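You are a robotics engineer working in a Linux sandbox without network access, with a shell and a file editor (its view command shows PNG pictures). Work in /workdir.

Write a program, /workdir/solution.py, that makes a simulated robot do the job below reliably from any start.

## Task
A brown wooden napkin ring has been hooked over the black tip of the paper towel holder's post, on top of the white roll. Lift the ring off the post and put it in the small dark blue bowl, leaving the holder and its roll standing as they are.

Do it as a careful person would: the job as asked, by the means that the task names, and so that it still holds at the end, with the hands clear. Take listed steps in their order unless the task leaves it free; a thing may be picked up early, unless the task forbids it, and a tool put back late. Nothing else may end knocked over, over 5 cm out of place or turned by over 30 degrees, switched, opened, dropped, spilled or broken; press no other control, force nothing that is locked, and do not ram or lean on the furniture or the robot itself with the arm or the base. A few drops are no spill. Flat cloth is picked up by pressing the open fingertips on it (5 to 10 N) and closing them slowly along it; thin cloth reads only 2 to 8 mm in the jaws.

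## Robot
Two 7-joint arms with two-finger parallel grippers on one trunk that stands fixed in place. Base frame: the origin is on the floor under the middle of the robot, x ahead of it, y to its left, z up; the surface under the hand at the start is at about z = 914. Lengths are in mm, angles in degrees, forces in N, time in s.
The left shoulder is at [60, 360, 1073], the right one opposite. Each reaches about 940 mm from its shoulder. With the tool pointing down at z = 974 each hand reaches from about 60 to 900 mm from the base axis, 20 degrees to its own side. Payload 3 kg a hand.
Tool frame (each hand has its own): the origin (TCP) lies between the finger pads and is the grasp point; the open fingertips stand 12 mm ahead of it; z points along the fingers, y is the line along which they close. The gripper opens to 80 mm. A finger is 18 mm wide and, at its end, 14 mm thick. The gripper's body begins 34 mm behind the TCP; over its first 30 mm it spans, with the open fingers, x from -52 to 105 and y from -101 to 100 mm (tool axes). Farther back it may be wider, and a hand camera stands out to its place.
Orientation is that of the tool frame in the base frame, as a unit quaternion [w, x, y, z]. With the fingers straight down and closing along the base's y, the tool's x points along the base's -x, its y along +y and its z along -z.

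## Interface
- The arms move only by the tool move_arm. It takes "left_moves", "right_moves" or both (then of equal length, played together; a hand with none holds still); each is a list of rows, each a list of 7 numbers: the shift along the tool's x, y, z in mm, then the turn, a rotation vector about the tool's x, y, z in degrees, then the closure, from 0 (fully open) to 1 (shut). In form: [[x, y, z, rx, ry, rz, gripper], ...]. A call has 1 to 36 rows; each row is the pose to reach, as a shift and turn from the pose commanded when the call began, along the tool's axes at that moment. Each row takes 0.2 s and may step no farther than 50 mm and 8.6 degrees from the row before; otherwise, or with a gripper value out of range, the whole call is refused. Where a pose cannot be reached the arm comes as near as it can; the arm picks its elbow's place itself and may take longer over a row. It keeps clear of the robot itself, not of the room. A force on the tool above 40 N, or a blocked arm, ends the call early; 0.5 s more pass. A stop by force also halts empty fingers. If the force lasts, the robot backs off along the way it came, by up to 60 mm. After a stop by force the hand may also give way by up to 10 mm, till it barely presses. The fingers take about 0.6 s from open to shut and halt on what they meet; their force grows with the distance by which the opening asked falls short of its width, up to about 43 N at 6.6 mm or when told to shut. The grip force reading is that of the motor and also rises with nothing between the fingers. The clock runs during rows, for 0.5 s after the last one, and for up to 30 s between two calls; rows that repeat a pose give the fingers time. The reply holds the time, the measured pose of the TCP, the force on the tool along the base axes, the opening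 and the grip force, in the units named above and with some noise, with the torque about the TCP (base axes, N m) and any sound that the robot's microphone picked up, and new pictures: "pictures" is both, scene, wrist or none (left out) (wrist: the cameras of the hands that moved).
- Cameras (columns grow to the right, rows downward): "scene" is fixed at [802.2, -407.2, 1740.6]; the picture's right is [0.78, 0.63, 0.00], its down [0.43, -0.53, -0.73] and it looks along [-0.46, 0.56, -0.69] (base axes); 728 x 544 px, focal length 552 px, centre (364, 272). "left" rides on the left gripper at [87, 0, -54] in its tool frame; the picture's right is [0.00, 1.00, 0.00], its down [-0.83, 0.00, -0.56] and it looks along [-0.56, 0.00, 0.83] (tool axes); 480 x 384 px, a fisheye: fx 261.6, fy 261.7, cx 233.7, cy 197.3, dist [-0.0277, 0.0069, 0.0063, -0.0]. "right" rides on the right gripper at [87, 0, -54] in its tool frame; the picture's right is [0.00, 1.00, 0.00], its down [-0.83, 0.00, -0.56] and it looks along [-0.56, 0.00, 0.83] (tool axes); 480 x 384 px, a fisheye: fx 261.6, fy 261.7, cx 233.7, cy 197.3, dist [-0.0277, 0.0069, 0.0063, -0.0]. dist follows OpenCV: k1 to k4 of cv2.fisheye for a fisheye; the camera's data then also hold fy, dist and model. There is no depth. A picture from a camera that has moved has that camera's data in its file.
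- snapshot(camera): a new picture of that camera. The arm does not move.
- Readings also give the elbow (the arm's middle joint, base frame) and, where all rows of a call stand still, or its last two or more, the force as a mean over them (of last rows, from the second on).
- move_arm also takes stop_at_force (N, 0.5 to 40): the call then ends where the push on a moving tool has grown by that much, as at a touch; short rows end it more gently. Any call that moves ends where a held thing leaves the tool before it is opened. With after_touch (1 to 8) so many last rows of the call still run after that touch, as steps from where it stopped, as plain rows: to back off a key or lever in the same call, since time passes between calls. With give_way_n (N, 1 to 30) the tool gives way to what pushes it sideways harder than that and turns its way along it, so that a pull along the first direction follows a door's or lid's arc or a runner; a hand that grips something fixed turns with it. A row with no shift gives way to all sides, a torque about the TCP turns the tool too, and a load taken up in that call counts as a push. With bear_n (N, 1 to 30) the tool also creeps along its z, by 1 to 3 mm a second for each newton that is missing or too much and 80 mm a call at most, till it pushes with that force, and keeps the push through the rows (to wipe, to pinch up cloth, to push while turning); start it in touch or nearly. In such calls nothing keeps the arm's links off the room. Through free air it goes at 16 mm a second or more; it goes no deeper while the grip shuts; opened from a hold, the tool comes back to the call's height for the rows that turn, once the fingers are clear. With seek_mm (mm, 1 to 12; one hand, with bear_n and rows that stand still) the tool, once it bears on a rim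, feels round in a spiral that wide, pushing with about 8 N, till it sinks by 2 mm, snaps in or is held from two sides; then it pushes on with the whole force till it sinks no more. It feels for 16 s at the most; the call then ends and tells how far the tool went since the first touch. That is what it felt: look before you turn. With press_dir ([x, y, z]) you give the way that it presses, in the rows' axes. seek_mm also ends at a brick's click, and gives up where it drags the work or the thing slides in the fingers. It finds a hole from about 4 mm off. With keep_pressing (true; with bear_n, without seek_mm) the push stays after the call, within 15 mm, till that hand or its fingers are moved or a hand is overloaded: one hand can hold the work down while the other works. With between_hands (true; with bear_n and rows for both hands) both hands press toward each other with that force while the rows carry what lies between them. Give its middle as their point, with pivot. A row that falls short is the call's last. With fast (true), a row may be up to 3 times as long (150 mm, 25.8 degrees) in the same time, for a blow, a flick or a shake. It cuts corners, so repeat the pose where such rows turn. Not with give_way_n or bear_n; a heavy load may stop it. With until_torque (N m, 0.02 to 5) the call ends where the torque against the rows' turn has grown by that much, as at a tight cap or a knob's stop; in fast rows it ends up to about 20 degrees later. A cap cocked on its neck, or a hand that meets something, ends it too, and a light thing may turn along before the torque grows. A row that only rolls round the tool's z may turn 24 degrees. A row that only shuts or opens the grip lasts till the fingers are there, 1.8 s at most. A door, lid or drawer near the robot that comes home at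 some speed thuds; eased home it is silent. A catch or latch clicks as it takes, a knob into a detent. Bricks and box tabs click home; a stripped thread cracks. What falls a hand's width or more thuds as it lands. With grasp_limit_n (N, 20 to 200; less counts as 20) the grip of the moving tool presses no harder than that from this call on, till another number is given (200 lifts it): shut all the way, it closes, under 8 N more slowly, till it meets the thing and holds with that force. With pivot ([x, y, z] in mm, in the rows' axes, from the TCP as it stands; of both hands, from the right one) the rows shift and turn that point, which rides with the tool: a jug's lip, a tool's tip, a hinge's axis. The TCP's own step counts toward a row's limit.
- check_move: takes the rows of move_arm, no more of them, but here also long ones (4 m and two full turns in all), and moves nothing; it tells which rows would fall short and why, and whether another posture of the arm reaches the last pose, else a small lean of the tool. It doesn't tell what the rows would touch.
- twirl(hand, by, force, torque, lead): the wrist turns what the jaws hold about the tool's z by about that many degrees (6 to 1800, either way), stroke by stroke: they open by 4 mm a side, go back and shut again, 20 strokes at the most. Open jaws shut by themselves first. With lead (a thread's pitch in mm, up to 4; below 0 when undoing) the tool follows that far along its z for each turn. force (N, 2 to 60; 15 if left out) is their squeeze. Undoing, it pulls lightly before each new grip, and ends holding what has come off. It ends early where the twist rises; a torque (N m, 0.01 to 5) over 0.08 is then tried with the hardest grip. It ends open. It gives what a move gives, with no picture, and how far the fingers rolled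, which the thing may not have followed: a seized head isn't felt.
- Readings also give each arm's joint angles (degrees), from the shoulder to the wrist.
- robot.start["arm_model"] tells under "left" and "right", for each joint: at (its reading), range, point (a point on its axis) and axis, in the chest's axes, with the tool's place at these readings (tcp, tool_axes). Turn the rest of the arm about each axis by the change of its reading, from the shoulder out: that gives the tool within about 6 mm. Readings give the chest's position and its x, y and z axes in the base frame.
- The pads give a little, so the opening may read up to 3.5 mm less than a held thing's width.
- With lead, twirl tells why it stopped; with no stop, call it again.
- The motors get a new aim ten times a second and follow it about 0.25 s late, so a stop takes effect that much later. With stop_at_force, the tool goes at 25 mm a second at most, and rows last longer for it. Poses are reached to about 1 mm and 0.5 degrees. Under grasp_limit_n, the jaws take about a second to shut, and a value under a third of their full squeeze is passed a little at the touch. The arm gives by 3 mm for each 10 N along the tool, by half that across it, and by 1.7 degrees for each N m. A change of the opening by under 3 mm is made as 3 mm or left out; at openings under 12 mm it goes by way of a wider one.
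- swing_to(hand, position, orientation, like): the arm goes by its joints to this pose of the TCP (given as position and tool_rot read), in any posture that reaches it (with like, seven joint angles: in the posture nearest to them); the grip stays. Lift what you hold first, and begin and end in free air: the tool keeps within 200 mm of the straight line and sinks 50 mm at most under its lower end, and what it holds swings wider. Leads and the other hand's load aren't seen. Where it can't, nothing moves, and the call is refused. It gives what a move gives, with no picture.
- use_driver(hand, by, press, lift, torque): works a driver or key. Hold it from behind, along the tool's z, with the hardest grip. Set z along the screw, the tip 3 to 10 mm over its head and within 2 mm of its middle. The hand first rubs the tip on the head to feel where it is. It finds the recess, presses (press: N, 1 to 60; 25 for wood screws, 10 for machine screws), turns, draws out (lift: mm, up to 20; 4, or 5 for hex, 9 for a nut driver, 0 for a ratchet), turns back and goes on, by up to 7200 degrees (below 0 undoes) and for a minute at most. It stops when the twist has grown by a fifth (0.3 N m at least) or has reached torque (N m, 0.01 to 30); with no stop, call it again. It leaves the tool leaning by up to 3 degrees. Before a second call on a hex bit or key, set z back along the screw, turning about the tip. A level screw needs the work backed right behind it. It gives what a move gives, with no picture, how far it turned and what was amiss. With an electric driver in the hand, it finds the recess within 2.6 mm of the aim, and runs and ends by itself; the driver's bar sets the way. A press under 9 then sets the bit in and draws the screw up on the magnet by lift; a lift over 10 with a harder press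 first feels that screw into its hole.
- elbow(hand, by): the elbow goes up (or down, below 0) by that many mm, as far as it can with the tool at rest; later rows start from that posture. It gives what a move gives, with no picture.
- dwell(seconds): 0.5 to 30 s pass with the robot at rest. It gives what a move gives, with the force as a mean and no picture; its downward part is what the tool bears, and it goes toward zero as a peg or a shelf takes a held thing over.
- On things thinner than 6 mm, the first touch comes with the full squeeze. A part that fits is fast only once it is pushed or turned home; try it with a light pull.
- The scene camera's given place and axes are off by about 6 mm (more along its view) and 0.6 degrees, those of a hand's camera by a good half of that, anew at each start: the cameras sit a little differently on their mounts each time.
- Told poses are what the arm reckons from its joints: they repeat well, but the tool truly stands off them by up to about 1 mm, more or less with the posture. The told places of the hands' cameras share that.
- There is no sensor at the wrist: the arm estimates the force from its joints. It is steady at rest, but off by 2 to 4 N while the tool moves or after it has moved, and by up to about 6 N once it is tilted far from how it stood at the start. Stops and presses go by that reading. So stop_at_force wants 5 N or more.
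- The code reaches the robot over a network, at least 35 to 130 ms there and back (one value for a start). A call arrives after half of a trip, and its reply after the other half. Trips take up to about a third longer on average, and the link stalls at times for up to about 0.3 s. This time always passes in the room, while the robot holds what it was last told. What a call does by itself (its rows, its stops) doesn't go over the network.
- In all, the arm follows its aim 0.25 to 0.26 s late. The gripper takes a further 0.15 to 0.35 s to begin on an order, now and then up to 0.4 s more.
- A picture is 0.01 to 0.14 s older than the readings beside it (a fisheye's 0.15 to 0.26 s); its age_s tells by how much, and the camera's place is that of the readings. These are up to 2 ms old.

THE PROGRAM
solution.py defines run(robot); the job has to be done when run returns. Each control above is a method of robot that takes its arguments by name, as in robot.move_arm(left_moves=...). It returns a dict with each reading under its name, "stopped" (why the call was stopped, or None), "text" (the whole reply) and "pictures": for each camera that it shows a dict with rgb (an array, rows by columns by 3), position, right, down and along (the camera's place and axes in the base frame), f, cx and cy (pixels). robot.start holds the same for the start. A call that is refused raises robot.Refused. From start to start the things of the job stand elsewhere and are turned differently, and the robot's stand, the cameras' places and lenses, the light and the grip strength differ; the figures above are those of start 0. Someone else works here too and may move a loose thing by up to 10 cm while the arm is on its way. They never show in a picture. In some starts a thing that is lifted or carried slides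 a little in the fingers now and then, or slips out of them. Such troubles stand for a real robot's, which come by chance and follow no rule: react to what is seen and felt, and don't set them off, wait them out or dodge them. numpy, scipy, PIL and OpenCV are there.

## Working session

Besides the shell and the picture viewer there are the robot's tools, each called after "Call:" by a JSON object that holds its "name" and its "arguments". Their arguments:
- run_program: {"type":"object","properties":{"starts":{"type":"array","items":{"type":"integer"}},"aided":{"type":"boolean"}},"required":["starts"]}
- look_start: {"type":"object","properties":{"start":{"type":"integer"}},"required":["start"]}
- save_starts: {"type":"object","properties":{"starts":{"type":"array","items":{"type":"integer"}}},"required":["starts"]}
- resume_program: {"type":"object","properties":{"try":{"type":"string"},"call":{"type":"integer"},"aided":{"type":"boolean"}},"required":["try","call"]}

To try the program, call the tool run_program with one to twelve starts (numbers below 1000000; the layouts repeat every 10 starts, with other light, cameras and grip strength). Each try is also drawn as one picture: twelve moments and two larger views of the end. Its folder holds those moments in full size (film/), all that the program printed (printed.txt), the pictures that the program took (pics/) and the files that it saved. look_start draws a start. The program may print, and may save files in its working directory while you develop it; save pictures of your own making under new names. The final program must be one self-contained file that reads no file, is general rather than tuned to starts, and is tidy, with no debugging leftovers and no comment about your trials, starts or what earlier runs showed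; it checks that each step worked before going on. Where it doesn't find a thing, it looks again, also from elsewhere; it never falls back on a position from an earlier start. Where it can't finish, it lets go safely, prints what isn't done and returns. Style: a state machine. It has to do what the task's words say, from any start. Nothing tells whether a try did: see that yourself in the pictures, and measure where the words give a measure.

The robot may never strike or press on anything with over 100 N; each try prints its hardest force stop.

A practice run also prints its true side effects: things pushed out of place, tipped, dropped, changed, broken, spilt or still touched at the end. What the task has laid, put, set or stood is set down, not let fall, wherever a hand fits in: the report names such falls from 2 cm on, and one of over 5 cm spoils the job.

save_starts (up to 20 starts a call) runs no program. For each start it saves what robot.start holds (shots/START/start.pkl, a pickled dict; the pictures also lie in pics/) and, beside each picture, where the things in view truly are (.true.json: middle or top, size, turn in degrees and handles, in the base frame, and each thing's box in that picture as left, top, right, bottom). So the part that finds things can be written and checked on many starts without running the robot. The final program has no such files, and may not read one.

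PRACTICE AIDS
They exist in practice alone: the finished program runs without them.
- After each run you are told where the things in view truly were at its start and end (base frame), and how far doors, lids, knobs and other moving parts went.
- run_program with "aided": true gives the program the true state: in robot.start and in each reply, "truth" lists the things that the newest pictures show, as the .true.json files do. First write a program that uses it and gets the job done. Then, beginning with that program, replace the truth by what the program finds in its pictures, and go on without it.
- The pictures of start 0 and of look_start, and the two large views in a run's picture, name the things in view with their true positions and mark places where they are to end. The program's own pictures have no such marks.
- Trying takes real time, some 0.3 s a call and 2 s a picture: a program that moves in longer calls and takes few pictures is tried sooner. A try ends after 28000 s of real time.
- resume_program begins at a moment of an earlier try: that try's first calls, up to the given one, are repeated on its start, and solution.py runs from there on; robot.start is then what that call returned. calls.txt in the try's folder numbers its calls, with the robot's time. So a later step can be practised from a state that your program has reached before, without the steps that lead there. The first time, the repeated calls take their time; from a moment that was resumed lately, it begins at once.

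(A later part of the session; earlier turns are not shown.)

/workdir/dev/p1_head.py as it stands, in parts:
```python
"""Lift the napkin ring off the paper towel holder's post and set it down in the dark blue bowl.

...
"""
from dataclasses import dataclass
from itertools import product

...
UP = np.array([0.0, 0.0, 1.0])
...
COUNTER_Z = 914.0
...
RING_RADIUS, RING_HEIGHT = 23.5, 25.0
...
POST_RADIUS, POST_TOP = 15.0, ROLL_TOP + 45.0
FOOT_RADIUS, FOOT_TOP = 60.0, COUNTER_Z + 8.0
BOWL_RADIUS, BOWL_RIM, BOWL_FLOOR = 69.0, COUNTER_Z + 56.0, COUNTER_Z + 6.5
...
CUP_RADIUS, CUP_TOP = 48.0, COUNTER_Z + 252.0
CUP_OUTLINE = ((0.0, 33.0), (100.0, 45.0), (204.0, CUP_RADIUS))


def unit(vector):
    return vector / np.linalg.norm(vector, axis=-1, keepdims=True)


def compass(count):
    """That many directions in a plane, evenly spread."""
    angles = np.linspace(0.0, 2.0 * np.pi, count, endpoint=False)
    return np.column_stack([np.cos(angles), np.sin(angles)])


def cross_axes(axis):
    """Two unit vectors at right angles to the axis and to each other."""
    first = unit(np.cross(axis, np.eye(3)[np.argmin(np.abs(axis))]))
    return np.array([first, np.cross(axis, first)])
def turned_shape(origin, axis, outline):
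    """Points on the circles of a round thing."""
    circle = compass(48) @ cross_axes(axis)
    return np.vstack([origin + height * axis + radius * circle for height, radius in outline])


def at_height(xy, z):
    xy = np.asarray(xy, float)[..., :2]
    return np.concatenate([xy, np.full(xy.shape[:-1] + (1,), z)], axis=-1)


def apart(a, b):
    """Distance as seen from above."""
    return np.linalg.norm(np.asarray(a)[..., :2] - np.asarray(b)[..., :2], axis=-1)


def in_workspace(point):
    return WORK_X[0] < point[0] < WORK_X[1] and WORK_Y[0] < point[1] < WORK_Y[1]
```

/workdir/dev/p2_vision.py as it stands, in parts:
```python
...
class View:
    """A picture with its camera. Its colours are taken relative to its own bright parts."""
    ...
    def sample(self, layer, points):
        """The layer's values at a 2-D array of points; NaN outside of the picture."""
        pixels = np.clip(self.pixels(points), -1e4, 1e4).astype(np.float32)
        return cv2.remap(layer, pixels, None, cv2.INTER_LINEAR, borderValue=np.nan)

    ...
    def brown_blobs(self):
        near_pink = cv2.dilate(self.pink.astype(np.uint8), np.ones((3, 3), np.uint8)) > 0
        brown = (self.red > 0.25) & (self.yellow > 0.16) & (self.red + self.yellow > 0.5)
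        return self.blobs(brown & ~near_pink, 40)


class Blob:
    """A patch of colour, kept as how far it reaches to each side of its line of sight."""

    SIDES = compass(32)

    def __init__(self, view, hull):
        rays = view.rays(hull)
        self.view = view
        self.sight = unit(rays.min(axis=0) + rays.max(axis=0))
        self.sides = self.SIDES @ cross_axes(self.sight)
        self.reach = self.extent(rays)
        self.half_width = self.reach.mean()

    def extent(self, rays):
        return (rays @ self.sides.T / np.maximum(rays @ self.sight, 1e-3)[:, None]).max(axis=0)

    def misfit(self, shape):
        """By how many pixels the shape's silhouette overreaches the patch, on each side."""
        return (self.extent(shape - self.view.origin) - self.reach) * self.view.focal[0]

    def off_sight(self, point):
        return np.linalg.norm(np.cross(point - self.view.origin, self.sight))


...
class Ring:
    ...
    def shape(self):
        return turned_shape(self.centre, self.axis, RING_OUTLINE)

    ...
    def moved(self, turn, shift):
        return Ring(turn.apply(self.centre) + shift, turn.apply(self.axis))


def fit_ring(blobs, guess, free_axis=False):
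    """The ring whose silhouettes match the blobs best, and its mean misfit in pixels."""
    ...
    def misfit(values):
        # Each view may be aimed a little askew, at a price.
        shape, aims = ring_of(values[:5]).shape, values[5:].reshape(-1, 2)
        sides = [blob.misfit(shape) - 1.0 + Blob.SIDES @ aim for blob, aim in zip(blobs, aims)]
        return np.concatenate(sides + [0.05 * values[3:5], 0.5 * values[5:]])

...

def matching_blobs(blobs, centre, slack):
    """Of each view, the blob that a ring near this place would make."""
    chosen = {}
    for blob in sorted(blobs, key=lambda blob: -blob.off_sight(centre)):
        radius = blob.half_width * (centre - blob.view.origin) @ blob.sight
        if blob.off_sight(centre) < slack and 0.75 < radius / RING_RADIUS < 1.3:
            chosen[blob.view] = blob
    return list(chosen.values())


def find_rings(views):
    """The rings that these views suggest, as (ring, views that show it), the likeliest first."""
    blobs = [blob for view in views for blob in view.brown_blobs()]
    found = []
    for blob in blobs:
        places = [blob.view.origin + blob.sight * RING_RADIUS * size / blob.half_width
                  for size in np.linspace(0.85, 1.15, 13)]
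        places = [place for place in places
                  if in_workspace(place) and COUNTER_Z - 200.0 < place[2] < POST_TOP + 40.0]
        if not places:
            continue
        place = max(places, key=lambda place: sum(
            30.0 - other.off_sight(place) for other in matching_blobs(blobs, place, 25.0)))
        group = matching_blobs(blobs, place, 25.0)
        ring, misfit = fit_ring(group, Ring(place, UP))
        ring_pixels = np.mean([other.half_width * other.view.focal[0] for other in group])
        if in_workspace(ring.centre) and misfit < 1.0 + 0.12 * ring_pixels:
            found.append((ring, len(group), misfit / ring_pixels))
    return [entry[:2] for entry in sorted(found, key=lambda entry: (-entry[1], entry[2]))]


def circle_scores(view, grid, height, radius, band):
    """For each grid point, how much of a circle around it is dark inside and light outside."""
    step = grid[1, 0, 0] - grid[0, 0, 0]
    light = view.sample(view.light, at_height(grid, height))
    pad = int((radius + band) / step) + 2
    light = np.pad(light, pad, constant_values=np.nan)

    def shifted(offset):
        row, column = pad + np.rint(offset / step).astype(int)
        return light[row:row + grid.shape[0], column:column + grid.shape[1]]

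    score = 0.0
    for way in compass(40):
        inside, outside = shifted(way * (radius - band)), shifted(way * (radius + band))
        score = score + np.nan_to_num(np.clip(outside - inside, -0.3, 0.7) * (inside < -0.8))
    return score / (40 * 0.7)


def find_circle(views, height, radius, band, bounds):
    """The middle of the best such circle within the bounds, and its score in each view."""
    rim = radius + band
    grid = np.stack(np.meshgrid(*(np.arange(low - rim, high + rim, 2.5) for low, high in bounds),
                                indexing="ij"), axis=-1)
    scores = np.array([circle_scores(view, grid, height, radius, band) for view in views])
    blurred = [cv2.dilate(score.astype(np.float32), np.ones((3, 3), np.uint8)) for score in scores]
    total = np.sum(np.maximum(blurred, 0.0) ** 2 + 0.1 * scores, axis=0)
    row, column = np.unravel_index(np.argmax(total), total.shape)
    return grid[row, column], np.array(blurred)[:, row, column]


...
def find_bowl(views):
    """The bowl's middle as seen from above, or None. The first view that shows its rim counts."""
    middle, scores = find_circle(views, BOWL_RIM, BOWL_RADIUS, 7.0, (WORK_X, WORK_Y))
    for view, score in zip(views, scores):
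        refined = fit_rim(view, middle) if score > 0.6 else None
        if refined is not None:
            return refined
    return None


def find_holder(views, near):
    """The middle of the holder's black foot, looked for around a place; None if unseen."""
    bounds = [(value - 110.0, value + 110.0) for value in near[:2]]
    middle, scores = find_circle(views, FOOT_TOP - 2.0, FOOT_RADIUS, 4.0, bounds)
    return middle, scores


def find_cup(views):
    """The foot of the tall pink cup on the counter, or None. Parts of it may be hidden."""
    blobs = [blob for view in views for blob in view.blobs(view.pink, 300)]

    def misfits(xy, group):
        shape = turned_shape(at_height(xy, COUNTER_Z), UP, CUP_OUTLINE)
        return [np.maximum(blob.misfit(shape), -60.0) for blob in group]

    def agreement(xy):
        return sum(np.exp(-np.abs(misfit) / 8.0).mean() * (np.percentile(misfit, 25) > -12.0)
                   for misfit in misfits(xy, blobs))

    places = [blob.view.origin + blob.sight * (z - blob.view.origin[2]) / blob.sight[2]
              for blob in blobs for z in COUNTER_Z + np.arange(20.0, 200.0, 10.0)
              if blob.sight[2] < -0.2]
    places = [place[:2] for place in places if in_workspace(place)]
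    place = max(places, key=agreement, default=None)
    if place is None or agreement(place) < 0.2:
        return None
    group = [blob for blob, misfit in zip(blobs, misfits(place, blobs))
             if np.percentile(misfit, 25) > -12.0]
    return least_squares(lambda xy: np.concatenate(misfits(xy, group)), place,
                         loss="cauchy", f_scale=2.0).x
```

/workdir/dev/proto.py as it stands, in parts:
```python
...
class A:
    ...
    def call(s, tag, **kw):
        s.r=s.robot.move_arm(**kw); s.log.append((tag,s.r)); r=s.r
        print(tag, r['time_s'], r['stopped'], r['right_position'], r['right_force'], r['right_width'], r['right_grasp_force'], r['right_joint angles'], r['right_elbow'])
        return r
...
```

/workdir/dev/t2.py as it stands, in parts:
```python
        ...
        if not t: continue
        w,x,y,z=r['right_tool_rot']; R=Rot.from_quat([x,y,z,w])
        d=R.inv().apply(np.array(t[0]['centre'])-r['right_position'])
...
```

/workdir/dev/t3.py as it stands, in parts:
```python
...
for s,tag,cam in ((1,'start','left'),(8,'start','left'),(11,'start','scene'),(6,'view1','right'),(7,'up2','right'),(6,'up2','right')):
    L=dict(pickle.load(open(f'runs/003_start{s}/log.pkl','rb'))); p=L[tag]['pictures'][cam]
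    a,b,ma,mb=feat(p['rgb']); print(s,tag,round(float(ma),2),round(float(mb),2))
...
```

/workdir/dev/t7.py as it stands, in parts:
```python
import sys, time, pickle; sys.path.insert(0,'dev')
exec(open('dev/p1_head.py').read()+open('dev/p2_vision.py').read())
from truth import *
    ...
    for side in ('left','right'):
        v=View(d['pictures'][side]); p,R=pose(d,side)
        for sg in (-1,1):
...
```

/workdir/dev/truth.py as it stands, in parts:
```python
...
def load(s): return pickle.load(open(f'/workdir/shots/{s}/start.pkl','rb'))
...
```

View /workdir/dev/a.png

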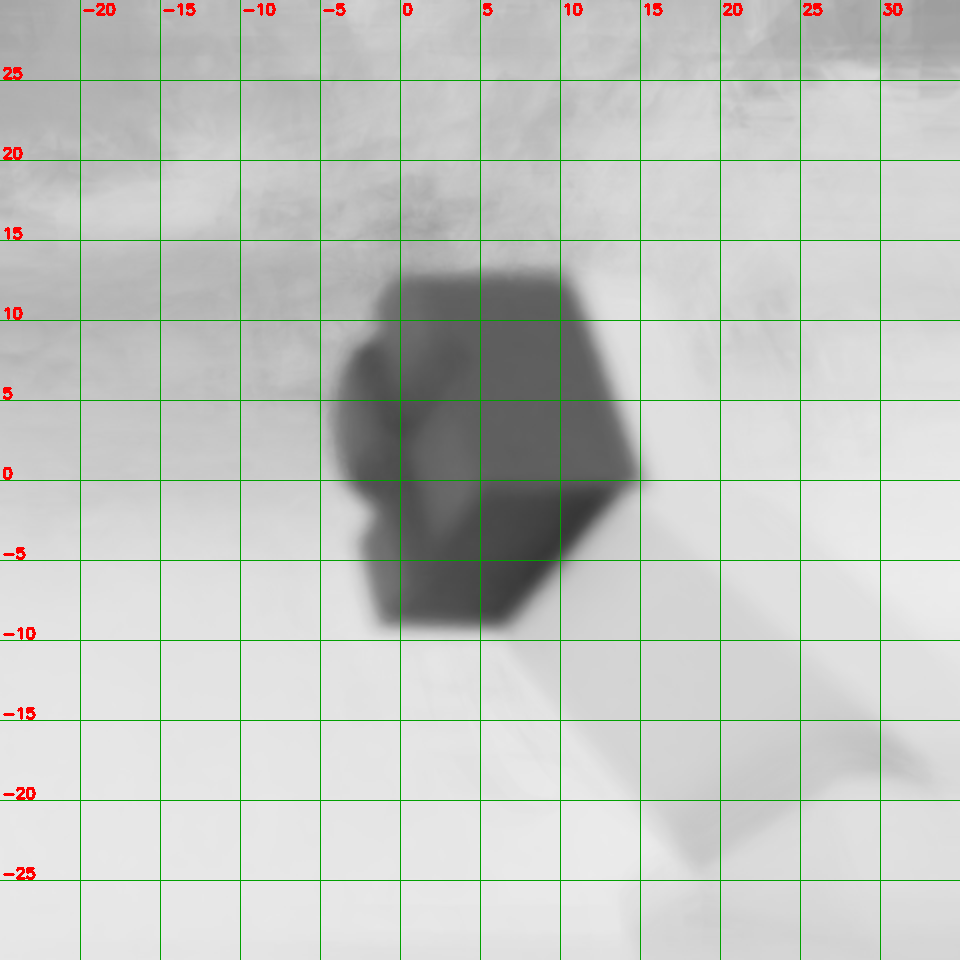

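```bash
cd /workdir; python3 - <<'E'
s=open('dev/p1_head.py').read()
s=s.replace('''CUP_OUTLINE = ((0.0, 33.0), (100.0, 45.0), (204.0, CUP_RADIUS))
''','''CUP_OUTLINE = ((0.0, 33.0), (100.0, 45.0), (204.0, CUP_RADIUS))

# The robot.
SIDES = {"left": 1.0, "right": -1.0}
UPPER_ARM, FOREARM, WRIST_OFFSET, TOOL_LENGTH = 326.6, 392.8, 88.0, 207.0
EASY_REACH = 698.0  # from shoulder to wrist, with the elbow still bent
FULL_OPENING = 80.0
# A black finger pad as the hand's camera sees it: (outward from the jaw's face, toward the tip).
PAD_OUTLINE = ((-0.3, 13.0), (10.4, 13.0), (15.0, 0.0), (6.6, -9.0), (-1.3, -9.0), (-2.4, -4.0),
               (-1.7, -2.0), (-4.2, 2.5), (-4.2, 5.5), (-1.5, 9.5))
PAD_TOWARD_TIP = np.array([0.527, 0.0, 0.850])  # in the tool's axes, across the line of sight

# At this height of the TCP, a ring that hangs from the very fingertips still clears the post.
TRAVEL_Z = POST_TOP + RING_HEIGHT + 16.0
TOUCH_FORCE = 6.0
''')
s=s.replace("from dataclasses import dataclass\n","from collections import Counter\nfrom dataclasses import dataclass\n")
open('dev/p1_head.py','w').write(s)

s=open('dev/p2_vision.py').read()
s=s.replace("0.5 * values[5:]","2.0 * values[5:]").replace("Blob.SIDES","Blob.WAYS").replace("    SIDES = compass(32)","    WAYS = compass(32)").replace("self.SIDES","self.WAYS")
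a=s.index("def find_rings(views):"); b=s.index("def circle_scores")
s=s[:a]+'''def find_rings(views):
    """The rings that these views suggest, those that most views agree on first."""
    blobs = [blob for view in views for blob in view.brown_blobs()]
    found = []
    for blob in blobs:
        places = [blob.view.origin + blob.sight * RING_RADIUS * size / blob.half_width
                  for size in np.linspace(0.8, 1.15, 15)]
        places = [place for place in places
                  if in_workspace(place) and COUNTER_Z - 200.0 < place[2] < POST_TOP + 40.0]
        if not places or any(blob in group for _, group, _ in found):
            continue
        place = max(places, key=lambda place: sum(
            30.0 - other.off_sight(place) for other in matching_blobs(blobs, place, 25.0)))
        group = matching_blobs(blobs, place, 25.0)
        ring, misfit = fit_posed_ring(group, place)
        size = np.mean([other.half_width * other.view.focal[0] for other in group])
        if in_workspace(ring.centre) and misfit < 0.7 + 0.06 * size:
            found.append((ring, group, misfit / size))
    found.sort(key=lambda entry: (-len(entry[1]), entry[2]))
    return [(ring, group) for ring, group, _ in found]


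'''+s[b:]
s=s.replace('''def matching_blobs(''','''def fit_posed_ring(blobs, centre):
    """As fit_ring, in any attitude. The ring counts as lying flat unless it clearly does not."""
    flat = fit_ring(blobs, Ring(centre, UP))
    if flat[1] < 0.8:
        return flat
    axes = [unit(np.append(way, rise)) for way, rise in zip(compass(8), (0.0, 0.8) * 4)]
    tipped = min((fit_ring(blobs, Ring(centre, axis), free_axis=True) for axis in axes),
                 key=lambda fit: fit[1])
    return tipped if tipped[1] < 0.65 * flat[1] else flat


def matching_blobs(''')
s=s.replace("0.75 < radius / RING_RADIUS < 1.3","0.72 < radius / RING_RADIUS < 1.3")
s=s.replace('''        if not places:
            continue''','''XX''')
s=s.replace('''def find_circle(views, height, radius, band, bounds):
    """The middle of the best such circle within the bounds, and its score in each view."""''','''def find_circle(views, height, radius, band, bounds, allowed=lambda grid: True):
    """The middle of the best such circle within the bounds, and its score in each view."""''')
s=s.replace('''    total = np.sum(np.maximum(blurred, 0.0) ** 2 + 0.1 * scores, axis=0)
''','''    total = np.sum(np.maximum(blurred, 0.0) ** 2 + 0.1 * scores, axis=0) * allowed(grid)
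''')
s=s.replace("if score > 0.6 else None","if score > 0.5 else None")
a=s.index("def find_holder("); b=s.index("def find_cup")
s=s[:a]+'''def find_holder(views, near, bowl):
    """The middle of the holder's black foot, looked for around a place, or None."""
    bounds = [(value - 110.0, value + 110.0) for value in near[:2]]
    middle, scores = find_circle(views, FOOT_TOP - 2.0, FOOT_RADIUS, 4.0, bounds,
                                 lambda grid: apart(grid, bowl) > BOWL_RADIUS + 35.0)
    return middle if scores.max() > 0.42 else None


'''+s[b:]
s+='''def camera_error(view, position, turn):
    """How far a hand's camera sits from its told place, in the tool's axes, or None.

    It is the shift that lays the outlines of the wide open finger pads on their edges.
    """
    corners = np.array(PAD_OUTLINE)
    edge, outward = [], []
    for start, end in zip(corners, np.roll(corners, -1, axis=0)):
        count = int(np.linalg.norm(end - start) / 1.5) + 1
        edge += [start + (end - start) * (i + 0.5) / count for i in range(count)]
        outward += [unit(np.array([start[1] - end[1], end[0] - start[0]]))] * count

    def on_pads(flat):
        across = np.outer(flat[:, 0] + FULL_OPENING / 2, (0.0, 1.0, 0.0))
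        along = np.outer(flat[:, 1], PAD_TOWARD_TIP)
        return position + turn.apply(np.vstack([along + across, along - across]))

    best = np.zeros(3)
    for step, count, band in ((1.5, 7, 1.3), (0.4, 5, 0.6)):
        shifts = best + step * np.array(list(product(range(-count, count + 1), repeat=3)))
        inside, outside = (
            view.sample(view.light, on_pads(np.array(edge) + sign * band * np.array(outward))
                        - turn.apply(shifts)[:, None]) for sign in (-1.0, 1.0))
        rise = np.nan_to_num(outside - inside)
        scores = np.where(rise > 0.0, np.sqrt(np.clip(rise, 0.0, 1.5)), -0.2).mean(axis=1)
        best = shifts[np.argmax(scores)]
    return best if scores.max() > 0.6 else None


'''
open('dev/p2_vision.py','w').write(s)
E
cat > dev/t6.py <<'E'
import sys, time, pickle; sys.path.insert(0,'dev')
exec(open('dev/p1_head.py').read()+open('dev/p2_vision.py').read().replace("return best if scores.max() > 0.6 else None","return best,scores.max()"))
np.set_printoptions(precision=1,suppress=True,linewidth=200)
def pose(r):
    w,x,y,z=r['right_tool_rot']; return np.array(r['right_position']),Rotation.from_quat([x,y,z,w])
E=[]
for s in range(1,13):
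    L=dict(pickle.load(open(f'runs/003_start{s}/log.pkl','rb')))
    rc=np.array([t for t in L['start']['truth'] if t['name']=='napkin ring'][0]['centre'])+[0,0,0.4]
    t0=time.time()
    C=[camera_error(View(L[tag]['pictures']['right']),*pose(L[tag])) for tag in ('start','view1','view2','up2')]
    d=np.median([c[0] for c in C],axis=0); o=[]
    for tag in ('down','close'):
        p,R=pose(L[tag]); v=View(L[tag]['pictures']['right'],R.apply(d))
        r,m=fit_ring(matching_blobs(v.brown_blobs(),rc,25),Ring(rc+3,UP)); o.append(R.inv().apply(r.centre-rc))
    E.append(o)
    print(s,*[f'{c[0]}{c[1]:.2f}' for c in C],'|',*o,f'{time.time()-t0:.1f}')
print(np.mean(E,0),np.std(E,0))
E
python3 dev/t6.py
```

```text
1 [-0.4 -0.7  1.9]0.89 [ 0.  -0.4  1.9]0.89 [-0.4 -0.4  1.9]0.89 [-0.3 -0.7  2.2]0.87 | [-0.8  0.5 -0.1] [ 0.6 -0.6 -1.9] 0.4
2 [ 5.3  1.5 -1.9]0.80 [ 6.   0.7 -1.9]0.89 [ 6.   0.8 -2.2]0.89 [ 6.   1.1 -2.2]0.85 | [-1.1  0.9 -0.5] [-0.3 -0.5 -1.3] 0.3
3 [-1.5 -1.9  1.5]0.88 [-0.8 -1.9  1.5]0.90 [-0.7 -1.9  1.5]0.91 [-1.1 -1.9  1.5]0.87 | [-1.1 -0.1  0.1] [-0.1  0.4 -1.6] 0.3
4 [-2.3  0.4  1.5]0.80 [-2.6  0.4  1.5]0.90 [-2.2  0.4  1.1]0.89 [-2.2  0.4  1.1]0.84 | [-0.3 -0.9  1. ] [-0.2 -0.7 -0.5] 0.3
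5 [-1.8  0.4  5.6]0.85 [-2.6  0.4  5.6]0.91 [-2.6  0.4  5.6]0.89 [-2.2  0.8  5.6]0.89 | [ 0.6 -1.6 -0.1] [-0.1 -0.6 -1.1] 0.3
6 [-4.1 -1.1  4.5]0.86 [-3.4 -1.5  4.9]0.87 [-3.4 -1.9  4.9]0.85 [-3.8 -1.5  4.9]0.76 | [-0.9  0.4  1.5] [ 0.1 -0.7 -2.4] 0.4
7 [ 3.8 -1.5  1.1]0.89 [ 3.8 -1.1  1.1]0.87 [ 4.1 -1.5  1.5]0.86 [ 4.2 -1.5  1.1]0.73 | [ 0.4 -0.9 -1.1] [ 1.  -0.2 -1.8] 0.3
8 [-1.9 -1.5  2.3]0.96 [-1.1 -1.9  2.2]0.97 [-0.7 -1.9  2.2]0.95 [-1.5 -2.3  2.3]1.03 | [-0.3 -0.2  0.2] [ 0.4 -0.8 -1.6] 0.4
9 [-2.3  0.   1.9]0.82 [-1.8  0.   2.2]0.88 [-1.9  0.   1.9]0.87 [-2.3  0.   1.9]0.85 | [-2.   1.   0.7] [ 0.2  0.4 -1.7] 0.3
10 [-1.1  1.5  1.1]0.83 [-1.5  1.9  1.1]0.80 [-1.5  1.9  0.7]0.79 [-1.1  1.9  1.1]0.80 | [-1.  -0.6  1.4] [ 0.5 -0.8 -0.3] 0.3
11 [ 1.5 -0.4 -0.4]0.77 [ 1.9  0.  -0.4]0.84 [1.9 0.  0. ]0.84 [ 2.3  0.  -0.4]0.81 | [-1.4 -0.3  0.3] [-2.2 -0.8 -0.9] 0.3
12 [ 3.4  3.  -4.5]0.79 [ 3.   3.4 -4.5]0.88 [ 3.   4.1 -4.5]0.86 [ 3.   3.4 -4.5]0.78 | [-1.4 -1.1  2.1] [-1.  -1.7  0.7] 0.4
[[-0.8 -0.3  0.5]
 [-0.1 -0.5 -1.2]] [[0.7 0.8 0.9]
 [0.8 0.6 0.8]]
```

```bash
cd /workdir; cat > dev/p3_plan.py <<'E'
# -------------------------------------------------------------------------------- planning

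def attitude(heading, pitch=0.0, roll=0.0):
    """Fingers down, camera looking along the heading; pitch points the fingers that way."""
    return Rotation.from_euler("ZYX", [heading, 180.0 - pitch, roll], degrees=True)


def bearing(start, end):
    return np.degrees(np.arctan2(end[1] - start[1], end[0] - start[0]))


def angle_between_lines(a, b):
    return abs((a - b + 90.0) % 180.0 - 90.0)


def box_points(xs, ys, zs):
    """Points on the walls and the front face of a box in the tool's axes."""
    x, y = (np.linspace(low, high, int((high - low) / 7.0) + 2) for low, high in (xs, ys))
    face = np.array(list(product(x, y)))
    wall = face[np.isin(face[:, 0], xs) | np.isin(face[:, 1], ys)]
    return np.vstack([at_height(face, zs[0])] + [at_height(wall, z) for z in zs[1:]])


HAND_POINTS = np.vstack([
    box_points((-32.0, 32.0), (-102.0, 102.0), (-34.0, -100.0, -160.0)),
    box_points((-52.0, 105.0), (-24.0, 24.0), (-34.0, -100.0)),
    turned_shape(np.zeros(3), -UP, ((100.0, 50.0), (190.0, 50.0), (280.0, 50.0)))])


def finger_points(opening):
    one = box_points((-9.0, 9.0), (opening / 2, opening / 2 + 14.0), (12.0,))
    return np.vstack([one, one * (1.0, -1.0, 1.0)])


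def wrist_of(shoulder, position, turn):
    """The wrist's middle and the forearm's way from there, with the elbow up."""
    fingers = turn.apply(UP)
    root = position - TOOL_LENGTH * fingers
    forearm = shoulder - root
    for _ in range(2):
        wrist = root + WRIST_OFFSET * unit(forearm - (forearm @ fingers) * fingers)
        span = np.linalg.norm(shoulder - wrist)
        line = (shoulder - wrist) / span
        cosine = (FOREARM ** 2 + span ** 2 - UPPER_ARM ** 2) / (2.0 * FOREARM * span)
        rise = np.arccos(np.clip(cosine, -1.0, 1.0)) + np.radians(12.0)
        forearm = np.cos(rise) * line + np.sin(rise) * unit(UP - line[2] * line)
    return wrist, forearm


def reaches(shoulder, position, turn):
    return np.linalg.norm(wrist_of(shoulder, position, turn)[0] - shoulder) < EASY_REACH


def lean_to_reach(shoulder, position, turn):
    """The turn, leaned away from the shoulder just as far as it takes to reach the position."""
    axis = unit(np.cross(position - shoulder, UP))
    for lean in np.arange(0.0, 41.0):
        leaned = Rotation.from_rotvec(axis * lean, degrees=True) * turn
        if reaches(shoulder, position, leaned):
            break
    return leaned


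def wrist_points(shoulder, position, turn):
    """Points on the wrist and the forearm, which bulges out to its left."""
    wrist, forearm = wrist_of(shoulder, position, turn)
    left = unit(np.cross(forearm, turn.apply(UP)))
    return np.vstack([
        turned_shape(wrist, left, ((-60.0, 55.0), (40.0, 55.0), (90.0, 55.0), (130.0, 45.0))),
        turned_shape(wrist + 85.0 * left, forearm, ((90.0, 40.0), (170.0, 40.0))),
        turned_shape(wrist, forearm, ((200.0, 65.0), (280.0, 65.0)))])


@dataclass
class Plan:
    """Where the TCP is to go, straight down from above, and how good that is."""
    position: np.ndarray
    turn: Rotation
    heading: float
    opening: float
    cost: float
    lowest_z: float


class Counter_top:
    """What is known to stand on the counter, each thing by its middle as seen from above."""

    def __init__(self):
        self.holder = self.bowl = self.cup = None

    def columns(self):
        things = ((self.holder, ROLL_RADIUS, ROLL_TOP), (self.holder, POST_RADIUS, POST_TOP),
                  (self.holder, FOOT_RADIUS, FOOT_TOP), (self.cup, CUP_RADIUS, CUP_TOP))
        return [thing for thing in things if thing[0] is not None]

    def ground(self, points):
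        """The height of whatever lies under each point."""
        heights, radii = zip(*BOWL_INSIDE)
        out = apart(points, self.bowl)
        height = np.where(out < BOWL_RADIUS + 4.0, np.interp(out, radii, heights), COUNTER_Z)
        for middle, radius, top in self.columns():
            height = np.maximum(height, top * (apart(points, middle) < radius + 4.0))
        return height

    def clearance(self, points):
        """The least gap between the points and the tall things."""
        return min((np.maximum(apart(points, middle) - radius, points[:, 2] - top).min()
                    for middle, radius, top in self.columns()), default=np.inf)

    def rate(self, shoulder, position, turn, heading, opening, cost, most_gap):
        """The plan to come down on a position, or as near as things allow; None if too far off."""
        hand = position + turn.apply(HAND_POINTS)
        points = np.vstack([hand, position + turn.apply(finger_points(opening))])
        lowest_z = position[2] + (self.ground(points) - points[:, 2]).max() + 2.0
        gap = max(0.0, lowest_z - position[2])
        if gap > most_gap:
            return None
        room = self.clearance(np.vstack([hand, wrist_points(shoulder, position, turn)]) + gap * UP)
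        if room < 4.0:
            return None
        cost += 1.5 * gap + max(0.0, 35.0 - room) ** 2 / 20.0
        return Plan(position + gap * UP, turn, heading, opening, cost, lowest_z)


def cheapest(options, rate):
    """The best plan of the options, which begin with a cost that rating can only add to."""
    best = None
    for option in sorted(options, key=lambda option: option[0]):
        if best is not None and option[0] >= best.cost:
            break
        plan = rate(*option)
        if plan is not None and (best is None or plan.cost < best.cost):
            best = plan
    return best


def plan_grasp(counter, shoulder, ring, blocked):
    """A grasp from above across the ring, with a heading unlike the blocked ones."""
    natural = bearing(shoulder, ring.centre)
    headings = natural + np.arange(-90.0, 91.0, 7.5)
    if ring.tilt > 20.0:
        along = bearing((0.0, 0.0), ring.axis)
        headings = [heading for heading in along + 90.0 * np.arange(-4, 5) if abs(heading - natural) < 100.0
                    and (ring.tilt > 70.0 or angle_between_lines(heading, along) < 1.0)]
    options = [(0.03 * abs(heading - natural) + 0.4 * abs(pitch) + 0.8 * abs(roll) + 2.0 * narrow
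                + 100.0 * any(angle_between_lines(heading, other) < 30.0 for other in blocked),
                heading, pitch, roll, narrow)
               for heading, pitch, roll, narrow
               in product(headings, np.arange(-30.0, 36.0, 2.5), (0.0, -7.0, 7.0), (False, True))]

    def rate(cost, heading, pitch, roll, narrow):
        turn = attitude(heading, pitch, roll)
        width = np.ptp(turn.inv().apply(ring.shape)[:, 1])
        opening = min(width + 14.0, FULL_OPENING) if narrow else FULL_OPENING
        tips = turn.apply(finger_points(opening))[:, 2].min()
        position = at_height(ring.centre, max(ring.centre[2] + 1.0, ring.bottom + 6.0 - tips))
        if not reaches(shoulder, at_height(position, lift_z(position)), turn):
            return None
        return counter.rate(shoulder, position, turn, heading, opening, cost, most_gap=8.0)

    return cheapest(options, rate)


def lift_z(grasp):
    """How high the TCP goes from a grasp without turning: off the post, or off the ground."""
    return TRAVEL_Z if grasp[2] > ROLL_TOP else grasp[2] + 70.0


def plan_release(counter, shoulder, held):
    """A pose that stands the ring on the bowl's floor; held is the ring in the tool's axes."""
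    natural = bearing(shoulder, counter.bowl)
    opening = np.ptp(held.shape[:, 1]) + 9.0
    options = [(0.05 * abs(heading - natural) + 0.6 * np.hypot(pitch, roll), heading, pitch, roll)
               for heading, pitch, roll in product(natural + np.arange(-90.0, 91.0, 7.5),
                                                   np.arange(-20.0, 21.0, 5.0),
                                                   np.arange(-20.0, 21.0, 5.0))]

    def rate(cost, heading, pitch, roll):
        turn = attitude(heading, pitch, roll)
        hanging = held.moved(turn, 0.0)
        position = at_height(counter.bowl - hanging.centre[:2], BOWL_FLOOR - hanging.bottom)
        if not reaches(shoulder, position + 70.0 * UP, turn):
            return None
        return counter.rate(shoulder, position, turn, heading, opening, cost, most_gap=14.0)

    return cheapest(options, rate)


E
sed -i 's/Counter_top/Worktop/; s/counter\b\./worktop./g; s/(counter,/(worktop,/g' dev/p3_plan.py; sed -i 's/stand on the worktop/stand on the counter/' dev/p3_plan.py
cat > dev/p4_job.py <<'E'
# ---------------------------------------------------------------------------------- moving

class Rig:
    """The robot with its latest readings and its cameras."""

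    def __init__(self, robot):
        self.robot = robot
        self.reading = robot.start
        self.arms = {side: Arm(self, side) for side in SIDES}

    def views(self):
        """The pictures of the latest reading, by camera."""
        return {name: self.arms[name].view(picture) if name in self.arms else View(picture)
                for name, picture in self.reading["pictures"].items()}

    def look(self, *cameras):
        views = []
        for camera in cameras:
            self.reading = {**self.reading, **self.robot.snapshot(camera=camera)}
            views.append(self.views()[camera])
        return views


class Arm:
    """One arm. Its moves tell whether they ran to their end."""

    MOST_ROWS = 34

    def __init__(self, rig, side):
        self.rig, self.side = rig, side
        self.opening = FULL_OPENING
        self.camera_errors = []
        start = rig.reading
        self.shoulder = (np.array(start["chest position"])
                         + np.array(start["arm_model"][side]["point"][0]) @ start["chest axes"])

    @property
    def position(self):
        return np.array(self.rig.reading[f"{self.side}_position"], float)

    @property
    def turn(self):
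        return Rotation.from_quat(np.roll(self.rig.reading[f"{self.side}_tool_rot"], -1))

    @property
    def width(self):
        return self.rig.reading[f"{self.side}_width"]

    def view(self, picture):
        """A view from this hand, with the camera's place corrected by the sight of the fingers."""
        if self.width > FULL_OPENING - 1.0 and len(self.camera_errors) < 3:
            error = camera_error(View(picture), self.position, self.turn)
            if error is not None:
                self.camera_errors.append(error)
        error = np.median(self.camera_errors, axis=0) if self.camera_errors else np.zeros(3)
        return View(picture, self.turn.apply(error))

    def look(self):
        return self.rig.look(self.side)[0]

    def play(self, steps, **options):
        closure = 1.0 - self.opening / FULL_OPENING
        rows = [[*map(float, step), float(closure)] for step in steps]
        self.rig.reading = self.rig.robot.move_arm(**{f"{self.side}_moves": rows}, **options)
        return self.rig.reading["stopped"] is None

    def move(self, position, turn=None, step=28.0, **options):
        """Go straight to a pose, at about that many mm a row; softly, unless feeling for a touch."""
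        turn = self.turn if turn is None else turn
        while True:
            way = np.concatenate([self.turn.inv().apply(position - self.position),
                                  (self.turn.inv() * turn).as_rotvec(degrees=True)])
            count = int(max(np.linalg.norm(way[:3]) / step, np.linalg.norm(way[3:]) / 5.2)) + 1
            shares = np.arange(1, count + 1) / count
            if "stop_at_force" not in options:
                shares = 0.5 - 0.5 * np.cos(np.pi * shares)
            if not self.play(np.outer(shares[:self.MOST_ROWS], way), **options):
                return False
            if count <= self.MOST_ROWS:
                return True

    def move_to_height(self, z, turn=None, step=28.0):
        """Go straight up or down, leaning the hand where the arm would fall short."""
        position = at_height(self.position, z)
        turn = self.turn if turn is None else turn
        return self.move(position, lean_to_reach(self.shoulder, position, turn), step)

    def rise(self):
        return self.position[2] > TRAVEL_Z - 5.0 or self.move_to_height(TRAVEL_Z)

    def fly(self, position, turn):
        """Go up until clear of all things, then across to a position at least as high."""
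        return self.rise() and self.move(position, lean_to_reach(self.shoulder, position, turn))

    def grip(self, opening):
        self.opening = opening
        self.play(np.zeros((2, 6)))


# ------------------------------------------------------------------------------------- job

class Job:
    """The state machine. Each state is a method that returns the next one, or None at the end."""

    MOST_VISITS = 8
    # Where a hand looks from when something is missing: x, y toward its own side, z, heading inward.
    LOOKOUTS = ((420.0, 150.0, 1380.0, 15.0), (520.0, 40.0, 1330.0, 10.0),
                (330.0, 90.0, 1340.0, -10.0), (560.0, 230.0, 1300.0, 45.0))

    def __init__(self, robot):
        self.rig = Rig(robot)
        self.worktop = Worktop()
        self.arm = None
        self.views = list(self.rig.views().values())
        self.ring = None        # the ring where it lies
        self.held = None        # the ring in the tool's axes, while it is in the fingers
        self.grip_width = None
        self.grasp = self.release = None
        self.sightings = []     # blobs of the ring since it was last found
        self.blocked = []       # headings at which the hand met something on its way to the ring
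        self.set_down = False
        self.trouble = ""

    def run(self):
        visits = Counter()
        state = self.survey
        while state is not None:
            visits[state.__name__] += 1
            if visits[state.__name__] > self.MOST_VISITS:
                state = self.fail(f"the step '{state.__name__}' kept failing")
            print(f"{self.rig.reading['time_s']:5.1f} s  {state.__name__}")
            try:
                state = state()
            except self.rig.robot.Refused as refusal:
                last = state == self.give_up
                state = self.fail(f"a move was refused: {refusal}")
                if last:
                    print(f"Not done: {self.trouble}.")
                    return

    def fail(self, trouble):
        self.trouble = self.trouble or trouble
        return self.give_up

    # Helpers

    def look_all(self):
        """New views from all cameras, the working hand's first."""
        sides = sorted(SIDES, key=lambda side: self.rig.arms[side] is not self.arm)
        self.views = self.rig.look(*sides, "scene")
        return self.views

    def look_around(self):
        """Yields the latest views, and then views from one lookout after another."""
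        yield self.views
        arms = [self.arm] if self.arm else list(self.rig.arms.values())
        for (x, y, z, heading), arm in product(self.LOOKOUTS, arms):
            if self.arm is None:
                self.park(self.other(arm))
            own = SIDES[arm.side]
            arm.fly(np.array([x, own * y, z]), attitude(-own * heading))
            yield sorted(self.look_all(), key=lambda view: apart(view.origin, arm.position))

    def other(self, arm):
        return next(other for other in self.rig.arms.values() if other is not arm)

    def park(self, arm):
        """Draw a hand back toward the trunk, from where its camera overlooks the counter."""
        own = SIDES[arm.side]
        beside = 200.0 if self.worktop.holder is None else own * self.worktop.holder[1] + 140.0
        position = np.array([250.0, own * np.clip(beside, 180.0, 280.0), 1470.0])
        return arm.fly(position, attitude(-own * 25.0, 8.0))

    def note_things(self, views):
        """Bring the worktop up to date; tells whether the bowl was seen."""
        top = self.worktop
        bowl, cup = find_bowl(views), find_cup(views)
        top.bowl = top.bowl if bowl is None else bowl
        top.cup = top.cup if cup is None else cup
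        if top.holder is not None and top.bowl is not None:
            holder = find_holder(views, top.holder, top.bowl)
            if holder is not None and apart(holder, top.holder) > 18.0:
                top.holder = holder
        return bowl is not None

    def note_ring(self, ring):
        self.ring = ring
        if ring.centre[2] > ROLL_TOP - 30.0 and ring.tilt < 20.0 and self.grasp_count == 0:
            self.worktop.holder = ring.centre[:2]

    def in_bowl(self, ring):
        return apart(ring.centre, self.worktop.bowl) < 45.0 and ring.centre[2] < BOWL_RIM

    def holding(self):
        """Whether the ring is still between the fingers; notes how it sits there."""
        arm = self.arm
        view = arm.look()
        expected = self.held.moved(arm.turn, arm.position)
        blobs = matching_blobs(view.brown_blobs(), expected.centre, 25.0)
        if arm.width < min(self.grip_width - 8.0, RING_HEIGHT + 10.0):
            return None
        if blobs:
            ring, misfit = fit_ring(blobs, expected)
            if misfit < 2.5 and np.linalg.norm(ring.centre - arm.position) < 30.0:
                self.held = ring.moved(arm.turn.inv(), -arm.turn.inv().apply(arm.position))
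        return view

    # States

E
cat > dev/p5_states.py <<'E'
E
echo
```

```text
(no output)
```

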